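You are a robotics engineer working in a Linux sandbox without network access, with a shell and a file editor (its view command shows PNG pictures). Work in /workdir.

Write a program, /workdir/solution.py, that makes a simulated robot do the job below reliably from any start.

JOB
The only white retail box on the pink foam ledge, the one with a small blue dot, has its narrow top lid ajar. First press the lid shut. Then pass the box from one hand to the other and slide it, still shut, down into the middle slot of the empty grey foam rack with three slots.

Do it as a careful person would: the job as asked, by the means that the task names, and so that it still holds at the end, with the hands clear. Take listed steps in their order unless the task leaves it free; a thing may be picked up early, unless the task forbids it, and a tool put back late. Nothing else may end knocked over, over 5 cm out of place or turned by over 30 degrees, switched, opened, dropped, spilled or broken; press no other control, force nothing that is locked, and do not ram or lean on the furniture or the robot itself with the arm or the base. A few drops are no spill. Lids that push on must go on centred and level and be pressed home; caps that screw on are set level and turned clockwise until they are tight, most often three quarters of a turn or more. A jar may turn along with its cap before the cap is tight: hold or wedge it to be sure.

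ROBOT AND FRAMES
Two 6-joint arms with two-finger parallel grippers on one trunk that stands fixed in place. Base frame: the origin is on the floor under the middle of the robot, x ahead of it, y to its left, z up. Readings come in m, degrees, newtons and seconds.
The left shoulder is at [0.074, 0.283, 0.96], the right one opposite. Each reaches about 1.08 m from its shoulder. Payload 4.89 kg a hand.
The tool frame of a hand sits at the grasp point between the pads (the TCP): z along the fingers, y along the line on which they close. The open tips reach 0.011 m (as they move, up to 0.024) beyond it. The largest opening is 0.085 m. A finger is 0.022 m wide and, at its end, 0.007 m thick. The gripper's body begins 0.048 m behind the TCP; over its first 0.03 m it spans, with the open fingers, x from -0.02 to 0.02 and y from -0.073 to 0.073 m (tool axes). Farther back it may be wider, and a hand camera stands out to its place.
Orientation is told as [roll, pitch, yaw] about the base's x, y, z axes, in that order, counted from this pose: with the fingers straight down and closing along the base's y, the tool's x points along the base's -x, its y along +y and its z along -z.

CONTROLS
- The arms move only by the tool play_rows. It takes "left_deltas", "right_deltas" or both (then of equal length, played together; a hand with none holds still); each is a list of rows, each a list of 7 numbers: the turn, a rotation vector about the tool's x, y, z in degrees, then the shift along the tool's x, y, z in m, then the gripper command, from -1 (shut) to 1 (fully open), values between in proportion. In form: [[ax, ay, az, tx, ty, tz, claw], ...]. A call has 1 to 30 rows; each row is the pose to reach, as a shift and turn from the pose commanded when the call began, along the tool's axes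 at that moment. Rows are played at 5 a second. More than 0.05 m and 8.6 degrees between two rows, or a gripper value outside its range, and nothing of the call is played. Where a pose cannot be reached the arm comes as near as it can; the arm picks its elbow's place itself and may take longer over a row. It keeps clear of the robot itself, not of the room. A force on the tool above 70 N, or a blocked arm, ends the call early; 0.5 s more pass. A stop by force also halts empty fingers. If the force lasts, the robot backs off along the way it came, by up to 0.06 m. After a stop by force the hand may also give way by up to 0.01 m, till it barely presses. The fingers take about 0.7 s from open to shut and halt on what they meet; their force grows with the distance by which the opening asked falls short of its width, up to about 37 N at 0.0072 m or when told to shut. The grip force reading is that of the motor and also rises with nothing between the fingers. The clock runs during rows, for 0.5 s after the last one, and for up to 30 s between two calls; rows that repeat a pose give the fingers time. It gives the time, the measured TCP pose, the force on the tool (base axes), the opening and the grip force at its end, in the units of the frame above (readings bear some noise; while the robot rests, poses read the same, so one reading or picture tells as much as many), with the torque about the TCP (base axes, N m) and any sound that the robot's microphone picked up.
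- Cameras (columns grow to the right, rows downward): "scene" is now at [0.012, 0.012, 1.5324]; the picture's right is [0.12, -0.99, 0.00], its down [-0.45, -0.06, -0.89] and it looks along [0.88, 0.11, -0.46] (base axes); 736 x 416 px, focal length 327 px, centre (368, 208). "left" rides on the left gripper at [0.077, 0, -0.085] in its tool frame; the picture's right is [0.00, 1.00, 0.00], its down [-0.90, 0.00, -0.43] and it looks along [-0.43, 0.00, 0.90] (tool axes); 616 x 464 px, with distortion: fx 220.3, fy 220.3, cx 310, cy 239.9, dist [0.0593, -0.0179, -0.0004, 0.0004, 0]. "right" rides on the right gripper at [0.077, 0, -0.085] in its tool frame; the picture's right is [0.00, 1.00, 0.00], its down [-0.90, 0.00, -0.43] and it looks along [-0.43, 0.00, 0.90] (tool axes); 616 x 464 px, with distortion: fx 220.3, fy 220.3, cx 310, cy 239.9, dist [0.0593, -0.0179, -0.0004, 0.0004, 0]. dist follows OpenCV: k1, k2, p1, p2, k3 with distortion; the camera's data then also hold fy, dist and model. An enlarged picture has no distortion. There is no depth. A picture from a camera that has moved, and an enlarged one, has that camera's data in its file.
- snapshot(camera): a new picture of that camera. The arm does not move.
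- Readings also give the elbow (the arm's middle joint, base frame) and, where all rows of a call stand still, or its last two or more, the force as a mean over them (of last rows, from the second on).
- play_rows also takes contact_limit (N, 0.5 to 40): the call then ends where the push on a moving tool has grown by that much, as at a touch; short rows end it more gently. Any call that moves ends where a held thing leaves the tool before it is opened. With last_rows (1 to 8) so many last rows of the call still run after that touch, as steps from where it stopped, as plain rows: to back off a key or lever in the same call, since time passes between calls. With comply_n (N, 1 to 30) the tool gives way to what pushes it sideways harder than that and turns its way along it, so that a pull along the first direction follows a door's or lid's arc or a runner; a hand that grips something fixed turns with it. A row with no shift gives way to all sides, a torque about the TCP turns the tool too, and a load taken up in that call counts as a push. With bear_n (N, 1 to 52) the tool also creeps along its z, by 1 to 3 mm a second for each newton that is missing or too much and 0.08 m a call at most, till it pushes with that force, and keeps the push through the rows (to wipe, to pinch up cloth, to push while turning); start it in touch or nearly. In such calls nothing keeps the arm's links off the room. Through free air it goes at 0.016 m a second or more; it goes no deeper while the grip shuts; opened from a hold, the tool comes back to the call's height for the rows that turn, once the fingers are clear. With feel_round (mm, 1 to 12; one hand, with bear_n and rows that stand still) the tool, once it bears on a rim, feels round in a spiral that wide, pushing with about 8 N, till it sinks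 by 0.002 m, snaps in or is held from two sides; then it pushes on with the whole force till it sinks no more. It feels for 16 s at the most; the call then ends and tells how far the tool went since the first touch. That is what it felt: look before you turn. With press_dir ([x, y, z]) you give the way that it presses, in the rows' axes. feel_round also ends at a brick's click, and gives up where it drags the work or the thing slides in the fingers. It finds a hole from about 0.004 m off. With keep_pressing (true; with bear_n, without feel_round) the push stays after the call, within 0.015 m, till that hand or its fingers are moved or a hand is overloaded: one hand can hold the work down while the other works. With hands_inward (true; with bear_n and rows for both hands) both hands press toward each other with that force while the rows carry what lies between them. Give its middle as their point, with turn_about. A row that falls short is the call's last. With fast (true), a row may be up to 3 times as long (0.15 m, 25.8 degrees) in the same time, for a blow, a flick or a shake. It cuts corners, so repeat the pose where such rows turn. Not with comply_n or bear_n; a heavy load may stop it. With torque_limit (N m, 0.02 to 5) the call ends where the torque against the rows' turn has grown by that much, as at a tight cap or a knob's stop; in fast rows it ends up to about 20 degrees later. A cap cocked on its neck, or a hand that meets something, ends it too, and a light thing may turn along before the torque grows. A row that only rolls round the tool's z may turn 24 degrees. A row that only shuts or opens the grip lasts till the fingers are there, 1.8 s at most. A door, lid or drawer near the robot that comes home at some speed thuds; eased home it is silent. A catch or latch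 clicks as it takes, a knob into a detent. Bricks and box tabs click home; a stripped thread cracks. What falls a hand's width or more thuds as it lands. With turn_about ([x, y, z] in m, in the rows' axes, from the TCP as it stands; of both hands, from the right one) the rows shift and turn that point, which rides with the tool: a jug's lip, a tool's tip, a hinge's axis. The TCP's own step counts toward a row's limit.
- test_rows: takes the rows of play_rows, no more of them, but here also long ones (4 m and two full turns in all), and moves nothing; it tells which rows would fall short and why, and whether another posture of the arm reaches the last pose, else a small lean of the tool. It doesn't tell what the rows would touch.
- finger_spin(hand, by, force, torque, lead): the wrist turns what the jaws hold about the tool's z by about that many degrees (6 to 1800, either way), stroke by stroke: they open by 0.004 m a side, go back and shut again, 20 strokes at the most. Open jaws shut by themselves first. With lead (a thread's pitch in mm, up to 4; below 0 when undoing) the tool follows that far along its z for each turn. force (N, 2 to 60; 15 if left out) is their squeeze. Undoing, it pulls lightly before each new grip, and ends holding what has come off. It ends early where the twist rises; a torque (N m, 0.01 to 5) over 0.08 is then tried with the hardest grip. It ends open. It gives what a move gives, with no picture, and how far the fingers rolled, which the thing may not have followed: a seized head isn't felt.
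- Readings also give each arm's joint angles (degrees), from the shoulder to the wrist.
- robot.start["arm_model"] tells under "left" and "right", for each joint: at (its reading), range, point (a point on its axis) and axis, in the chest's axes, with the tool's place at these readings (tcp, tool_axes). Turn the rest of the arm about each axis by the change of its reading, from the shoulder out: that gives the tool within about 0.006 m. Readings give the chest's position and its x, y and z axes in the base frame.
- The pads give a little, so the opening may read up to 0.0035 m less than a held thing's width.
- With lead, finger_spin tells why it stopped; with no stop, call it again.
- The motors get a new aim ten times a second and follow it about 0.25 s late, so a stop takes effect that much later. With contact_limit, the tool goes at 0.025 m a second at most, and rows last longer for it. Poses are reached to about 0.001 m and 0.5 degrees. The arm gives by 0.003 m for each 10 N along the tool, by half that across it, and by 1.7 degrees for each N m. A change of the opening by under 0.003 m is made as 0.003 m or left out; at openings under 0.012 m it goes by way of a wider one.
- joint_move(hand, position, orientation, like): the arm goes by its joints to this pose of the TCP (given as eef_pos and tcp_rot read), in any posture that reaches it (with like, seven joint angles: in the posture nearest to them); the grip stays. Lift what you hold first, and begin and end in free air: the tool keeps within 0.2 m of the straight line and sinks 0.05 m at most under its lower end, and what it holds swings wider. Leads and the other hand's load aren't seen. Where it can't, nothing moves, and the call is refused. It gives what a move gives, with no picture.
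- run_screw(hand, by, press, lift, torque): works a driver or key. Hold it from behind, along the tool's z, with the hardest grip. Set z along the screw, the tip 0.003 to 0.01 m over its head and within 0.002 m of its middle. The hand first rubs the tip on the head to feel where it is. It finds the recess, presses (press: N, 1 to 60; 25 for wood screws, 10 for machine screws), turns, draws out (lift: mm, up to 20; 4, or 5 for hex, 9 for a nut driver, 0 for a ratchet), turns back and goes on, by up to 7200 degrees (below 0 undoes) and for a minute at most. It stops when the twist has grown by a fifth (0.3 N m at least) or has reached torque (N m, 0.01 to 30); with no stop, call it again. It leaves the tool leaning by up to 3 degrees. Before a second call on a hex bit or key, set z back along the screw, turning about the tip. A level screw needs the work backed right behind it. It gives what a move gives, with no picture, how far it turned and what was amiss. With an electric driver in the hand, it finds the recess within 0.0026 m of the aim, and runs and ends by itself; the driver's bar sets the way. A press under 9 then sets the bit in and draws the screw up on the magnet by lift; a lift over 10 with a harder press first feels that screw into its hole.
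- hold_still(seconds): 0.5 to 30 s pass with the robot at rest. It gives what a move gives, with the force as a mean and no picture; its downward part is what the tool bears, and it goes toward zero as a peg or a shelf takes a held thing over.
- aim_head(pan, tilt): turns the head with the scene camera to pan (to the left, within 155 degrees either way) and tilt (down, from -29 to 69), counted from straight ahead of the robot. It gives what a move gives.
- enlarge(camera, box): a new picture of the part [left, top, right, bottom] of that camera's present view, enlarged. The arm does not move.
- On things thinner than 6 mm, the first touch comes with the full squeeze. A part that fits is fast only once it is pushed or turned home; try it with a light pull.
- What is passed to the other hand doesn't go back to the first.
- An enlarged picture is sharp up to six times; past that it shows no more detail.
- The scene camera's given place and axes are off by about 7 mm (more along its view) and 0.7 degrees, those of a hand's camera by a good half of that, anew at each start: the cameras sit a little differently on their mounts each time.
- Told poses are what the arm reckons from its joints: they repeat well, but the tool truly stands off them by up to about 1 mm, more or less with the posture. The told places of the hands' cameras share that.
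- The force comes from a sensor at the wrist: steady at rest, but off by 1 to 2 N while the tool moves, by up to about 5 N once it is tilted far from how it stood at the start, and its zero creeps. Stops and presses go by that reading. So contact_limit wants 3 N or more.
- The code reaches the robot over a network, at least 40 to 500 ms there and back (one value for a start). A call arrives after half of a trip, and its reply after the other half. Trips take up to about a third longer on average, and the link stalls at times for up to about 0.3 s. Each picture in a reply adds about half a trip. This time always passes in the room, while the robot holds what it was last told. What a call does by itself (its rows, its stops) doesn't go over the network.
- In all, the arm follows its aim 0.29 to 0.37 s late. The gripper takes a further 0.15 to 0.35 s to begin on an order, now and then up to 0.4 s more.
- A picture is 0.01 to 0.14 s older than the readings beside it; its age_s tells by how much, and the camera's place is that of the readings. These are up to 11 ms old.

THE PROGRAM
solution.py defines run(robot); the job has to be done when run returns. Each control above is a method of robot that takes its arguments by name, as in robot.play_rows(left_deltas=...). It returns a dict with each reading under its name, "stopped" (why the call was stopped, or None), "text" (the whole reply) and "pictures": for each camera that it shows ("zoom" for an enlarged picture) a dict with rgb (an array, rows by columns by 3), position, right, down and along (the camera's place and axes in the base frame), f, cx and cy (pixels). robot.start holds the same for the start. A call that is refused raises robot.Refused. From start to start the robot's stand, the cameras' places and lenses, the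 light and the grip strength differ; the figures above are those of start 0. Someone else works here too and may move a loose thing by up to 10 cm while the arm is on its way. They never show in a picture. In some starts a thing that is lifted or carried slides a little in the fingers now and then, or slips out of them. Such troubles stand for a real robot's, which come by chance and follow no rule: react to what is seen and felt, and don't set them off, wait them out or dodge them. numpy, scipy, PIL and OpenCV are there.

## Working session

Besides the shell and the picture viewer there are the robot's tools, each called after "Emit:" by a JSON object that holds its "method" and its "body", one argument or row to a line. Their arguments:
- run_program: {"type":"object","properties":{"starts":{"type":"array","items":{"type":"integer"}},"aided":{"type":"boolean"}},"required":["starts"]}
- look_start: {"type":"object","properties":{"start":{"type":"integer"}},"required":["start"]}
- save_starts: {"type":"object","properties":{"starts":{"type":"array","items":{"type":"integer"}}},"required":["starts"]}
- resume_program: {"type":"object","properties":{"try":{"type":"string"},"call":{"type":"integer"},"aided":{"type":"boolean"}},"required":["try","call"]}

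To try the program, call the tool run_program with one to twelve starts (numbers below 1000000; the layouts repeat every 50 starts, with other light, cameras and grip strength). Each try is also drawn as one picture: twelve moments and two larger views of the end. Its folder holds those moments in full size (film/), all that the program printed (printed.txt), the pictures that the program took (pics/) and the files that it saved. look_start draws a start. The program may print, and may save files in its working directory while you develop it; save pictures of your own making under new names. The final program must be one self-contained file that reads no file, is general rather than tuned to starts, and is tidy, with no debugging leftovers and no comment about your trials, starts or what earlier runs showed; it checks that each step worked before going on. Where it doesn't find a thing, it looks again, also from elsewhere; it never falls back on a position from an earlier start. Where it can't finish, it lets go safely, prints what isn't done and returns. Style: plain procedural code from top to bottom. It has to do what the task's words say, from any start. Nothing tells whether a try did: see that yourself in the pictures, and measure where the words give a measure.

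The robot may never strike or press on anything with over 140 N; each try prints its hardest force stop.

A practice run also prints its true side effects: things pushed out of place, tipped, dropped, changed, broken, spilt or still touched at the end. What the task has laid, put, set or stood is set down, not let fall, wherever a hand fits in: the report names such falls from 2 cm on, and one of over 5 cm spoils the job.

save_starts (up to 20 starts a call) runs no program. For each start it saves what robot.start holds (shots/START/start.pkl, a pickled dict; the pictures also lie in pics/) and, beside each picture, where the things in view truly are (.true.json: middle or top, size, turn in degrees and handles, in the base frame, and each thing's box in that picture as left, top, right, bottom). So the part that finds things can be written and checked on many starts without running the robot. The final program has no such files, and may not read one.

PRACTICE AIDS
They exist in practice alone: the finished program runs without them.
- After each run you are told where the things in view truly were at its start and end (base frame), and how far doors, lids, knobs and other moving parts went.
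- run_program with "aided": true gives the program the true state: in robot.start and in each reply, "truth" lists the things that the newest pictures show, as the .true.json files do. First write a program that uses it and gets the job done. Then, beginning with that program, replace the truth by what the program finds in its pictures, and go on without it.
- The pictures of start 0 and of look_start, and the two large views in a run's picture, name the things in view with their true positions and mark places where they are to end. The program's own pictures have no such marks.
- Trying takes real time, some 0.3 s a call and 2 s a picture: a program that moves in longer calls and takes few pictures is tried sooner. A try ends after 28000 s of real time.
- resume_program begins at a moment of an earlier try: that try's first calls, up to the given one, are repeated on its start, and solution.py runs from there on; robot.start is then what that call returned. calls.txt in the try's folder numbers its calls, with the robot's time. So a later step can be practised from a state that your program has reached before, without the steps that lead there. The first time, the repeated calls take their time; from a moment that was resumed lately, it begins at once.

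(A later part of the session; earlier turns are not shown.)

```bash
cd /workdir && sed -n 330,680p solution.py
```

```text
def fit_against_rack(views, box, doubt, rack):
    """Fit the box together with the cameras' poses, which the rack anchors, so that the cameras'
    errors drop out. Returns the box's pose and the lesser of the two things' shares."""
    doubt = np.concatenate([doubt] + [spread(0.002, 0.3)] * len(views))
    strayed, cameras = np.zeros(len(doubt)), [view["camera"] for view in views]
    for span in np.geomspace(0.005, 0.001, 10):
        found = []
        for model, pose, hiding in ((BOX, box, solid_at(RACK, rack)),
                                    (RACK, rack, (box, BOX_HALF + span))):
            for index, view in enumerate(views):
                view = dict(view, camera=cameras[index], solids=view["solids"] + [hiding])
                offset, weight, jacobian, pixels = find_edges(view, model, pose, span, box)
                moved_by = [model is BOX] + [other == index for other in range(len(views))]
                found.append((offset, weight, np.kron(moved_by, jacobian), pixels))
        step, fitting = solve_edges(found, strayed, doubt)
        cameras = [box @ np.linalg.solve(stepped(box, own), camera)
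                   for own, camera in zip(step[6:].reshape(-1, 6), cameras)]
        box, strayed = stepped(box, step[:6]), strayed + step
    of_box = sum(len(samples[0]) for samples in found[:len(views)])
    return box, min(share_of(fitting[:of_box]), share_of(fitting[of_box:]))


def best_fit(fits):
    return max(fits, key=lambda fit: fit[1])


def fit_near(views, model, guess):
    """The best fit of a thing that is where it was, has been moved along the ledge, or has slid
    and turned in the plane of its pattern."""
    matched = match_pattern(views[0], model, turned_about(guess, Z, 30, 10), 0.11)[0]
    sight = matched[:3, 3] - views[0]["camera"][:3, 3]
    moved = pose_of(sight * (guess[2, 3] - matched[2, 3]) / sight[2]) @ matched
    slid = [match_pattern(views[0], model, [pose], 0.11)[0]
            for pose in turned_about(guess, model["face"][:3, 2], 24, 8)]
    return best_fit(fit_edges(views, model, start, spread(0.01, 4)) for start in (guess, moved, *slid))


def lid_angle(view, box):
    """How far the lid stands open (degrees), from where its bright top begins."""
    angles = np.arange(-8.0, 36.0, 0.5)
    along, lift = np.meshgrid(np.linspace(-0.07, 0.07, 47), np.radians(angles))
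    points = apply(box, np.stack([along, BOX_HALF[1] - LID_WIDTH * np.cos(lift),
                                  BOX_HALF[2] + LID_CARD + LID_WIDTH * np.sin(lift)], axis=-1))
    seen = visible(view, points.reshape(-1, 3)).reshape(along.shape).all(axis=0)
    if seen.sum() < 5:
        raise Trouble("the lid is hidden")
    grey = np.median(colours_at(view, project(view, points[:, seen])[0]).mean(axis=2), axis=1)
    return angles[2 + np.argmax(grey[4:] - grey[:-4])]


def has_blue_dot(view, box):
    """Whether the dot is blue against the white card below it."""
    points = apply(box, np.array([[DOT_CENTRE, DOT_CENTRE - 0.018 * Z]]))
    dot, card = colours_at(view, project(view, points)[0])[0]
    red, green, blue = dot / card
    return blue > 1.25 * red and blue > green


def ledge_sight(view):
    """The line of sight to the middle of the pink ledge, if it's in the view."""
    red, green, blue = view["image"].transpose(2, 0, 1)
    rows, columns = np.nonzero(np.minimum(red, blue) > 1.08 * green + 4)
    if len(rows) < 200:
        return None
    ray = (np.array([view["centre"][0], np.median(rows)]) - view["centre"]) / view["f"]
    return view["camera"][:3, :3] @ unit(np.r_[ray, 1])


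# ---------------------------------------------------------------- robot

def ask(job, control, **arguments):
    """Call one of the robot's controls and keep its readings."""
    reply = getattr(job["robot"], control)(**arguments)
    job["readings"].update(reply)
    return reply


def tool_pose(job, hand):
    turned = Rotation.from_euler("xyz", job["readings"][hand + "_tcp_rot"], degrees=True)
    return pose_of(job["readings"][hand + "_eef_pos"], turned.as_matrix() @ FINGERS_DOWN)


def grips(job, hand):
    """Whether the fingers feel the box between them."""
    return (job["readings"][hand + "_gripper_force"] > 3.0
            and abs(job["readings"][hand + "_width"] - 2 * BOX_HALF[1]) < 0.004)


def check_hold(job):
    if job["holder"] and not grips(job, job["holder"]):
        job["holder"] = None
        raise Trouble("the box slipped out of the fingers")


def play(job, hand, steps, **limits):
    """Play steps from the present pose as rows; returns why they were stopped, if they were."""
    claw = 2 * job["opening"][hand] / FULL_WIDTH - 1
    rows = [[*np.degrees(step[3:]).tolist(), *step[:3].tolist(), claw] for step in steps]
    stopped = ask(job, "play_rows", **{hand + "_deltas": rows}, **limits)["stopped"]
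    check_hold(job)
    return stopped


def set_fingers(job, hand, opening):
    job["opening"][hand] = float(opening)
    play(job, hand, np.zeros((5, 6)))


def move(job, hand, goal, pace=0.028, slack=0.008):
    """Go straight to a pose through free air, easing in and out. pace is the mean row and
    slack the distance by which the hand may fall short, in m."""
    for _ in range(4):
        distance, angle = apart(tool_pose(job, hand), goal)
        needed = 2 + int(np.hypot(distance, angle / 180) / pace)
        count = min(needed, 30)
        shares = (1 - np.cos(np.pi * np.arange(1, count + 1) / count)) / 2 * count / needed
        stopped = play(job, hand, np.outer(shares, step_between(tool_pose(job, hand), goal)))
        if stopped:
            raise Trouble(f"the {hand} arm was stopped: {stopped}")
        if count == needed:
            break
    distance, angle = apart(tool_pose(job, hand), goal)
    if distance > slack or angle > 500 * slack:
        raise Trouble(f"the {hand} hand does not reach its place")


def feel(job, hand, goal, force, pace=0.002):
    """Creep toward a pose; tells whether a touch of that force ended the way."""
    step = step_between(tool_pose(job, hand), goal)
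    count = min(1 + int(np.linalg.norm(step[:3]) / pace), 28)
    shares = np.minimum(np.arange(1, count + 3) / count, 1)
    return bool(play(job, hand, np.outer(shares, step), contact_limit=force))


def raised(pose, height):
    return pose_of(height * Z) @ pose


def overhead(job, pose):
    """The pose over a given one at which a hand clears the things."""
    return raised(pose, max(0.0, job["rack"][2, 3] + TRAVEL_HEIGHT - pose[2, 3]))


def close_by(a, b):
    distance, angle = apart(a, b)
    return distance < 0.015 and angle < 10


def travel(job, hand, goal, slack=0.008):
    """Go to a pose; if it's far, then over the top of the things."""
    here = tool_pose(job, hand)
    if not close_by(here, goal):
        for pose in (here, goal):
            if not close_by(pose, overhead(job, pose)):
                move(job, hand, overhead(job, pose), slack=0.03)
    move(job, hand, goal, slack=slack)


def rest_pose(hand):
    """A pose that keeps the arm out of the scene camera's view of the work."""
    return pose_of((0.5, -0.42 * SIDE[hand], 1.08), FINGERS_DOWN)


def viewing_pose(thing, offset, camera_side):
    """The tool's pose that has its camera at an offset in a thing's axes, looking at the thing."""
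    axes = axes_along(-offset, camera_side) @ axes_along(CAMERA_AIM, X).T
    return thing @ pose_of(offset - axes @ CAMERA_PLACE, axes)


def gripper_solids(job):
    """Both grippers as blocks: a body, and a finger and a linkage on each side."""
    solids = []
    for hand in SIDE:
        gap = job["readings"][hand + "_width"] / 2
        blocks = [((0, 0, -0.16), (0.04, 0.045, 0.11))]
        for side in (-1, 1):
            blocks.append(((0, side * (gap + 0.007), 0), (0.013, 0.0075, 0.025)))
            blocks.append(((0, side * (gap + 0.022), -0.045), (0.02, 0.022, 0.03)))
        solids += [(tool_pose(job, hand) @ pose_of(place), np.array(half)) for place, half in blocks]
    return solids


# ---------------------------------------------------------------- finding things

def whole_view(job, camera):
    picture = ask(job, "snapshot", camera=camera)["pictures"][camera]
    return view_of(picture, job["mount_errors"][camera], [])


def look(job, camera, point, span):
    """An enlarged view, about span metres wide, round a point."""
    whole = whole_view(job, camera)
    middle, depth = project(whole, point)
    size = np.array(whole["image"].shape[1::-1])
    half = size / 2 * np.clip(span * whole["f"] / depth / size[0], 1 / 6, 1)
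    middle = np.clip(middle, half, size - half)
    corners = np.r_[middle - half, middle + half].round().astype(int).tolist()
    picture = ask(job, "enlarge", camera=camera, box=corners)["pictures"]["zoom"]
    return view_of(picture, job["mount_errors"][camera], gripper_solids(job))


def confirm(job, model, guess):
    """The pose of the thing at a guessed one, if a close look shows that it is that thing."""
    view = look(job, "scene", guess[:3, 3], 0.42)
    sight = guess[:3, 3] - view["camera"][:3, 3]
    fan = [pose for yawed in turned_about(guess, Z, 30, 15)
           for pose in turned_about(yawed, model["face"][:3, 2], 18, 6)]
    fits = []
    for farther in np.linspace(-0.16, 0.16, 9):
        guesses = [pose_of(farther * sight) @ pose for pose in fan]
        pose, score = match_pattern(view, model, guesses, 0.04)
        if score > 0.45:
            fits.append(fit_edges([view], model, pose, spread(0.05, 6), 0.01))
    pose, share = best_fit(fits + [(guess, 0.0)])
    return pose if share > LEAST_SHARE and (model is RACK or has_blue_dot(view, pose)) else None


def search(job, model):
    """Look along the ledge for a thing, turning the head further till it is found."""
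    for pan, tilt in HEAD_AIMS:
        ask(job, "aim_head", pan=pan, tilt=tilt)
        view = whole_view(job, "scene")
        sight = ledge_sight(view)
        if sight is None:
            continue
        facing = np.degrees(np.arctan2(-sight[0], sight[1]))
        guesses = [pose_of(view["camera"][:3, 3] + distance * sight) @ turn(Z, facing + yaw)
                   for distance in np.geomspace(0.85, 1.45, 7) for yaw in range(-60, 61, 12)]
        matches = [match_pattern(view, model, [guess], 0.5) for guess in guesses]
        tried = []
        for guess, _ in sorted(matches, key=lambda match: -match[1]):
            pixel = project(view, guess[:3, 3])[0]
            if len(tried) < 4 and all(np.linalg.norm(pixel - other) > 12 for other in tried):
                tried.append(pixel)
                pose = confirm(job, model, guess)
                if pose is not None:
                    return pose
    ask(job, "aim_head", pan=HEAD_AIMS[0][0], tilt=HEAD_AIMS[0][1])
    raise Trouble(f"the {model['name']} is not to be seen")


def track(job, model, hands=()):
    """Measure a thing anew with the scene camera and those of some hands, near where it was
    or else anywhere. Returns how far it lay from there and the scene camera's view."""
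    name, other = model["name"], RACK if model is BOX else BOX
    if job["holder"]:
        job["box"] = tool_pose(job, job["holder"]) @ job["in_hand"]
    before = guess = job[name]
    for _ in range(4):
        views = [look(job, "scene", guess[:3, 3], 0.42)]
        views += [look(job, hand, guess[:3, 3], 0.34) for hand in hands]
        for view in views:
            view["solids"].append(solid_at(other, job[other["name"]]))
        pose, share = fit_near(views, model, guess)
        if share < LEAST_SHARE:
            guess = search(job, model)
        elif apart(guess, pose)[0] > 0.015:
            guess = pose
        else:
            job[name] = pose
            if job["holder"]:
                check_hold(job)
                job["in_hand"] = np.linalg.solve(tool_pose(job, job["holder"]), job["box"])
            return apart(before, pose)[0], views[0]
    raise Trouble(f"the {name} cannot be measured")


def sight_rack(job, camera):
    """The camera's told pose and the rack's pose relative to it."""
    ask(job, "hold_still", seconds=0.5)
    view = look(job, camera, job["rack"][:3, 3], 0.40)
    view["solids"].append(solid_at(BOX, job["box"]))
    shifts = np.linspace(-0.024, 0.024, 7)
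    starts = [job["rack"] @ pose_of((x, y, 0)) for x in shifts for y in shifts]
    starts.append(match_pattern(view, RACK, [job["rack"]], 0.04)[0])
    pose, share = best_fit(fit_edges([view], RACK, start, spread(0.02, 5), 0.01) for start in starts)
    if share < SURVEY_SHARE:
        raise Trouble(f"the {camera} camera does not see the rack where it was")
    job["rack"] = pose
    return camera, view["camera"], np.linalg.solve(view["camera"], pose)


def survey(job):
    """Find the rack and the box, and learn from several views of the rack how each camera
    sits on its mount."""
    for hand in SIDE:
        move(job, hand, rest_pose(hand))
    job["mount_errors"] = {camera: np.zeros(6) for camera in MOUNT_DOUBT}
    job["rack"], job["box"] = search(job, RACK), search(job, BOX)
    sightings = [sight_rack(job, "scene")]
    for hand, side in SIDE.items():
        for offset, camera_side in SURVEY_VIEWS:
            pose = viewing_pose(job["rack"], np.array(offset) * [side, 1, 1], camera_side)
            move(job, hand, pose, slack=0.03)
            sightings.append(sight_rack(job, hand))
        travel(job, hand, rest_pose(hand))

    def misfit(unknowns):
        rack = stepped(job["rack"], unknowns[:6])
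        errors = dict(zip(MOUNT_DOUBT, unknowns[6:].reshape(3, 6)))
        of_views = [step_between(rack, stepped(told, errors[camera]) @ seen) / SIGHT_DOUBT[camera]
                    for camera, told, seen in sightings]
        return np.concatenate(of_views + [errors[camera] / MOUNT_DOUBT[camera] for camera in errors])

    best = least_squares(misfit, np.zeros(24), x_scale=0.001)
    if np.sqrt(np.mean(best.fun ** 2)) > 1.3:
        raise Trouble("the views of the rack do not agree")
    job["rack"] = stepped(job["rack"], best.x[:6])
    job["mount_errors"] = dict(zip(MOUNT_DOUBT, best.x[6:].reshape(3, 6)))
    job["box"] = search(job, BOX)
    on_the_left = np.linalg.solve(job["rack"], job["box"])[0, 3] < 0
    job["giver"], job["taker"] = ("left", "right") if on_the_left else ("right", "left")


def measure_at_slot(job, doubt):
    """Measure the held box finely against the rack; tells whether both are about where expected."""
    ask(job, "hold_still", seconds=0.5)
    check_hold(job)
    tool = tool_pose(job, job["holder"])
    views = [look(job, camera, apply(job["rack"], 0.04 * Z), 0.36) for camera in MOUNT_DOUBT]
    box, share = fit_against_rack(views, tool @ job["in_hand"], doubt, job["rack"])
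    if share > LEAST_SHARE:
        job["box"], job["in_hand"] = box, np.linalg.solve(tool, box)
    return share > LEAST_SHARE


# ---------------------------------------------------------------- handling the box

def hand_on_box(hand, place, lean, camera_side):
    """A tool pose in the box's frame, leaning in from the hand's own end. place and camera_side
    are told as for the right hand."""
    mirror = np.array([SIDE[hand], 1, 1])
    fingers = -np.sin(np.radians(lean)) * X - np.cos(np.radians(lean)) * Z
    return pose_of(mirror * place, axes_along(mirror * fingers, mirror * camera_side))


def come_near(job, hand, pose_on_box, cameras):
    """Bring a hand to a pose that is fixed to the box, first over it and then down, following
    the box if it has been moved. Returns the scene camera's last view."""
    for _ in range(5):
        if not close_by(tool_pose(job, hand), job["box"] @ pose_on_box):
            travel(job, hand, overhead(job, job["box"] @ pose_on_box), 0.03)
            if track(job, BOX, cameras)[0] > 0.006:
                continue
        check_slide(job)
        move(job, hand, job["box"] @ pose_on_box)
        ask(job, "hold_still", seconds=0.5)
        moved, view = track(job, BOX, cameras)
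        check_slide(job)
        if moved < 0.006:
```

```bash
cd /workdir && sed -n 680,1010p solution.py
```

```text
        if moved < 0.006:
            return view
    raise Trouble("the box does not stay in its place")


def shut_lid(job):
    """Press the lid with the tips of the shut fingers till it is seen to be shut."""
    hand = job["giver"]
    press = hand_on_box(hand, (0, -0.006, BOX_HALF[2] + LID_CARD), 20, -Y)
    press = press @ pose_of((0, SIDE[hand] * FINGERTIP[0], -FINGERTIP[1]))
    hover = pose_of((0, -0.03, 0.06)) @ press
    set_fingers(job, hand, 0.0)
    view = come_near(job, hand, hover, [hand])
    for force in PRESS_FORCES:
        if lid_angle(view, job["box"]) < LID_SHUT:
            break
        move(job, hand, job["box"] @ raised(press, 0.022), CAREFUL_PACE)
        if track(job, BOX, [hand])[0] < 0.003:
            feel(job, hand, job["box"] @ raised(press, -0.01), force)
        move(job, hand, job["box"] @ hover, CAREFUL_PACE)
        view = come_near(job, hand, hover, [hand])
    if lid_angle(view, job["box"]) >= LID_SHUT:
        raise Trouble("the lid does not stay shut")
    move(job, hand, raised(tool_pose(job, hand), 0.03))
    set_fingers(job, hand, OPEN_WIDTH)


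def squeeze(job, hand):
    """Grip hard enough to carry the box, but not so hard that its wall springs the lid."""
    for _ in range(7):
        set_fingers(job, hand, TOUCH_WIDTH - job["bite"][hand])
        force = job["readings"][hand + "_gripper_force"]
        if grips(job, hand) and abs(force - GRIP_FORCE) < GRIP_SLACK:
            return
        set_fingers(job, hand, 2 * BOX_HALF[1] + 0.008)
        job["bite"][hand] *= np.clip(GRIP_FORCE / max(force, 1.0), 0.5, 2.0)
        if job["bite"][hand] > DEEPEST_BITE:
            break
    job["bite"][hand] = FIRST_BITE
    raise Trouble(f"the {hand} hand gets no good grip on the box")


def grip_of(job, hand):
    return hand_on_box(hand, *(GIVING_GRIP if hand == job["giver"] else TAKING_GRIP))


def check_slide(job):
    """A box that has slid a little is carried on as measured; one that has slid far is not."""
    if job["holder"]:
        distance, angle = apart(grip_of(job, job["holder"]), np.linalg.inv(job["in_hand"]))
        if distance > 0.01 or angle > 12:
            raise Trouble("the box has slid in the fingers")


def close_on_box(job, hand):
    """Close a hand on the box, where it rests or where the other hand holds it."""
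    grip = grip_of(job, hand)
    before = grip @ pose_of(-APPROACH * Z)
    cameras = list(SIDE) if job["holder"] else [hand]
    set_fingers(job, hand, OPEN_WIDTH)
    come_near(job, hand, before, cameras)
    move(job, hand, job["box"] @ before, CAREFUL_PACE)
    job["at_box"].add(hand)
    if feel(job, hand, job["box"] @ grip, 6, 0.005):
        raise Trouble(f"the {hand} hand met something on its way to the box")
    if track(job, BOX, cameras)[0] > 0.01:
        raise Trouble("the box has moved from between the fingers")
    check_slide(job)
    move(job, hand, job["box"] @ grip, CAREFUL_PACE)
    squeeze(job, hand)


def hold_with(job, hand):
    job["holder"], job["in_hand"] = hand, np.linalg.solve(tool_pose(job, hand), job["box"])


def withdraw(job, hand):
    """Open a hand and draw it back from the box."""
    if job["holder"] == hand:
        job["holder"] = None
    set_fingers(job, hand, OPEN_WIDTH)
    move(job, hand, tool_pose(job, hand) @ pose_of(-(APPROACH + 0.015) * Z), CAREFUL_PACE)
    job["at_box"].discard(hand)


def shift_box(job, goal):
    """Move the held box to a pose and measure where it then is."""
    move(job, job["holder"], goal @ np.linalg.inv(job["in_hand"]), CAREFUL_PACE)
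    track(job, BOX, [job["holder"]])


def legs(start, goal):
    """Poses a few cm apart on the straight way to a goal."""
    count = 1 + int(apart(start, goal)[0] / LEG)
    return [stepped(start, step_between(start, goal) * (leg + 1) / count) for leg in range(count)]


def carry(job, goal):
    """Carry the box to a pose, looking after each leg whether it still sits in the fingers."""
    for pose in legs(job["box"], goal):
        shift_box(job, pose)
        check_slide(job)


def over_rack(job, box):
    """The pose above a given one at which the box is square with the rack and clears it."""
    x, y, _ = np.linalg.solve(job["rack"], box)[:3, 3]
    return job["rack"] @ pose_of((x, y, BOX_HALF[2] + CLEARANCE))


def beside_rack(job):
    """The box's pose standing on the ledge next to the rack, in line with where it stood."""
    x = SIDE[job["giver"]] * (RACK_HALF[0] + BOX_HALF[0] + 0.02)
    y = np.linalg.solve(job["rack"], job["stood"])[1, 3]
    place = apply(job["rack"], np.array([x, y, 0]))
    return pose_of((*place[:2], job["stood"][2, 3]), axes_along(Z, job["rack"][:3, 0]))


def feet_in_rack(job):
    return apply(np.linalg.solve(job["rack"], job["box"]), BOX_FEET)


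def is_seated(job, slack):
    """Whether the box stands on the floor of the middle slot."""
    feet = feet_in_rack(job)
    return np.all(np.abs(feet[:, :2]) < SLOT_HALF + slack) and np.all(feet[:, 2] < slack - SLOT_DEPTH)


def clear_of_rack(job, height):
    """The box's pose when it's drawn straight up till its lowest foot is so high over the rack."""
    return pose_of(job["rack"][:3, 2] * (height - feet_in_rack(job)[:, 2].min())) @ job["box"]


def set_down(job):
    """Stand the held box on the ledge, unless it stands there or in its slot already."""
    hand = job["holder"]
    track(job, BOX, [hand])
    ledge = job["stood"][2, 3] - BOX_HALF[2]
    if is_seated(job, 0.003) or apply(job["box"], BOX_FEET)[:, 2].max() < ledge + 0.004:
        return
    if np.abs(feet_in_rack(job)[:, 0]).min() < RACK_HALF[0] + 0.005:
        shift_box(job, clear_of_rack(job, CLEARANCE))
        for pose in legs(over_rack(job, job["box"]), over_rack(job, beside_rack(job))):
            shift_box(job, pose)
    stand = pose_of((*job["box"][:2, 3], job["stood"][2, 3]), axes_along(Z, job["box"][:3, 0]))
    shift_box(job, raised(stand, 0.006))
    feel(job, hand, raised(stand, -0.002) @ np.linalg.inv(job["in_hand"]), 4)
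    job["box"] = stand


def let_go(job):
    """Set the box down if it is still held, by touch if it can't be seen, and clear the hands."""
    holder = job["holder"]
    for hand in job["at_box"] - {holder}:
        withdraw(job, hand)
    if holder:
        other = next(hand for hand in SIDE if hand != holder)
        travel(job, other, rest_pose(other))
        try:
            set_down(job)
        except Trouble as trouble:
            print(f"While setting the box down: {trouble}")
            if job["holder"]:
                feel(job, holder, raised(tool_pose(job, holder), -2 * LIFT), 4)
        withdraw(job, holder)
    if job["rack"] is not None:
        for hand in SIDE:
            travel(job, hand, rest_pose(hand))


# ---------------------------------------------------------------- the job

def keep_lid_shut(job, hands=()):
    """Look at the resting box and press its lid again if it is open."""
    view = track(job, BOX, hands)[1]
    if lid_angle(view, job["box"]) >= LID_SHUT:
        let_go(job)
        shut_lid(job)
        let_go(job)


def pick_up(job, hand):
    """Take the resting box with one hand and lift it a little."""
    keep_lid_shut(job)
    close_on_box(job, hand)
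    hold_with(job, hand)
    if job["stood"] is None:
        job["stood"] = job["box"]
    carry(job, job["box"] @ pose_of(LIFT * Z))


def pass_box(job):
    """Lift the box with one hand and close the other on it in the air. The first hand counts
    as its holder till the second is seen to have it."""
    pick_up(job, job["giver"])
    track(job, RACK)
    carry(job, raised(beside_rack(job), LIFT))
    close_on_box(job, job["taker"])
    if track(job, BOX, list(SIDE))[0] > 0.006:
        raise Trouble("the box slid while the second hand closed on it")
    hold_with(job, job["taker"])


def misalignment(job, box, goal):
    """The most by which the part of the box that goes into the slot lies beside its goal."""
    corners = np.vstack([BOX_FEET, BOX_FEET + SLOT_DEPTH * Z])
    errors = np.abs((apply(box, corners) - apply(goal, corners)) @ job["rack"][:3, :3])
    return (errors * [1, 1, 0.3]).max()


def nearest_on_grid(job, goal):
    """Of the tool poses that whole steps of the arm reach, the one that best lines the box up."""
    tool = tool_pose(job, job["holder"])
    wanted = Rotation.from_matrix(goal[:3, :3] @ job["box"][:3, :3].T).as_rotvec()
    choices = []
    for extra in product((-1, 0, 1), repeat=3):
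        spin = Rotation.from_rotvec((np.round(wanted / TURN_GRID) + extra) * TURN_GRID)
        turned = pose_of(tool[:3, 3], spin.as_matrix() @ tool[:3, :3])
        shift = (apply(goal, BOX_FEET) - apply(turned @ job["in_hand"], BOX_FEET)).mean(axis=0)
        choices.append(pose_of(np.round(shift / SHIFT_GRID) * SHIFT_GRID) @ turned)
    return min(choices, key=lambda pose: misalignment(job, pose @ job["in_hand"], goal))


def line_up(job):
    """Bring the box just above the slot's mouth, so that it enters when lowered."""
    goal = raised(job["rack"] @ pose_of(BOX_HALF[2] * Z), HOVER)
    for tolerance in np.linspace(0.0005, 0.0012, 12):
        if not measure_at_slot(job, spread(0.004, 2)):
            raise Trouble("the box and the slot are not where they were")
        check_slide(job)
        if misalignment(job, job["box"], goal) < tolerance:
            return
        move(job, job["holder"], nearest_on_grid(job, goal), CAREFUL_PACE)
    raise Trouble("the box cannot be lined up with the slot")


def slide_in(job):
    """Lower the box into the slot in stages; tells whether it went down to the floor."""
    hand, way = job["holder"], -(HOVER + 0.004) * Z
    for depth, next_depth in ((0.004, 0.016), (0.016, SLOT_DEPTH + 0.002), (SLOT_DEPTH, SLOT_DEPTH)):
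        feel(job, hand, pose_of(way) @ tool_pose(job, hand), 5)
        if not measure_at_slot(job, BETWEEN_PADS):
            raise Trouble("the box has slid on its way into the slot")
        feet = feet_in_rack(job)
        if feet[:, 2].max() > 0.003 - depth:
            return False
        way = job["rack"][:3, :3] @ (-next_depth * Z - feet.mean(axis=0))
    return is_seated(job, 0.002)


def bring_over_slot(job):
    """Carry the shut box over the middle slot, and place the free hand to watch it."""
    giver = job["giver"]
    view = track(job, BOX, [job["holder"]])[1]
    check_slide(job)
    if lid_angle(view, job["box"]) >= LID_SHUT:
        raise Trouble("the lid has come open")
    track(job, RACK)
    carry(job, over_rack(job, job["box"]))
    carry(job, over_rack(job, job["rack"]))
    offset = np.array(WATCHING_VIEW) * [SIDE[giver], 1, 1]
    travel(job, giver, viewing_pose(job["rack"] @ pose_of(0.03 * Z), offset, -SIDE[giver] * X), 0.03)


def rack_box(job):
    """Leave the box to the second hand, slide it into the middle slot, let go and see that it
    sits there."""
    if job["holder"]:
        withdraw(job, job["giver"])
    else:
        track(job, RACK)
        track(job, BOX)
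        if is_seated(job, 0.004):
            return
        pick_up(job, job["taker"])
    bring_over_slot(job)
    for _ in range(ATTEMPTS):
        track(job, BOX, list(SIDE))
        track(job, RACK, list(SIDE))
        line_up(job)
        if slide_in(job):
            break
        carry(job, clear_of_rack(job, 2 * HOVER))
    else:
        raise Trouble("the box does not go into the slot")
    withdraw(job, job["taker"])
    track(job, BOX, list(SIDE))
    if not is_seated(job, 0.004):
        raise Trouble("the box does not sit in the slot")


def finish(job):
    """See that the lid is still shut, and clear the hands."""
    keep_lid_shut(job, list(SIDE))
    let_go(job)


def let_go_safely(job):
    """Let go even if the box slips or an arm is stopped on the way."""
    for _ in range(3):
        try:
            return let_go(job)
        except (Trouble, job["robot"].Refused) as trouble:
            print(f"While letting go: {trouble}")


def run(robot):
    job = {"robot": robot, "readings": dict(robot.start), "rack": None, "box": None, "stood": None,
           "holder": None, "in_hand": None, "at_box": set(),
           "opening": dict.fromkeys(SIDE, FULL_WIDTH), "bite": dict.fromkeys(SIDE, FIRST_BITE)}
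    steps = [("find the box and the rack", survey),
             ("press the lid shut", shut_lid),
             ("pass the box to the other hand", pass_box),
             ("slide the box into the middle slot", rack_box),
             ("leave the box shut, with the hands clear", finish)]
    for index, (name, step) in enumerate(steps):
        for _ in range(ATTEMPTS):
            try:
                step(job)
                break
            except (Trouble, robot.Refused) as trouble:
                print(f"Trying to {name}: {trouble}")
                let_go_safely(job)
        else:
            print("Not done: " + "; ".join(name for name, _ in steps[index:]))
            return
    print("Done: the box was shut and passed on, and sits in the middle slot.")
```

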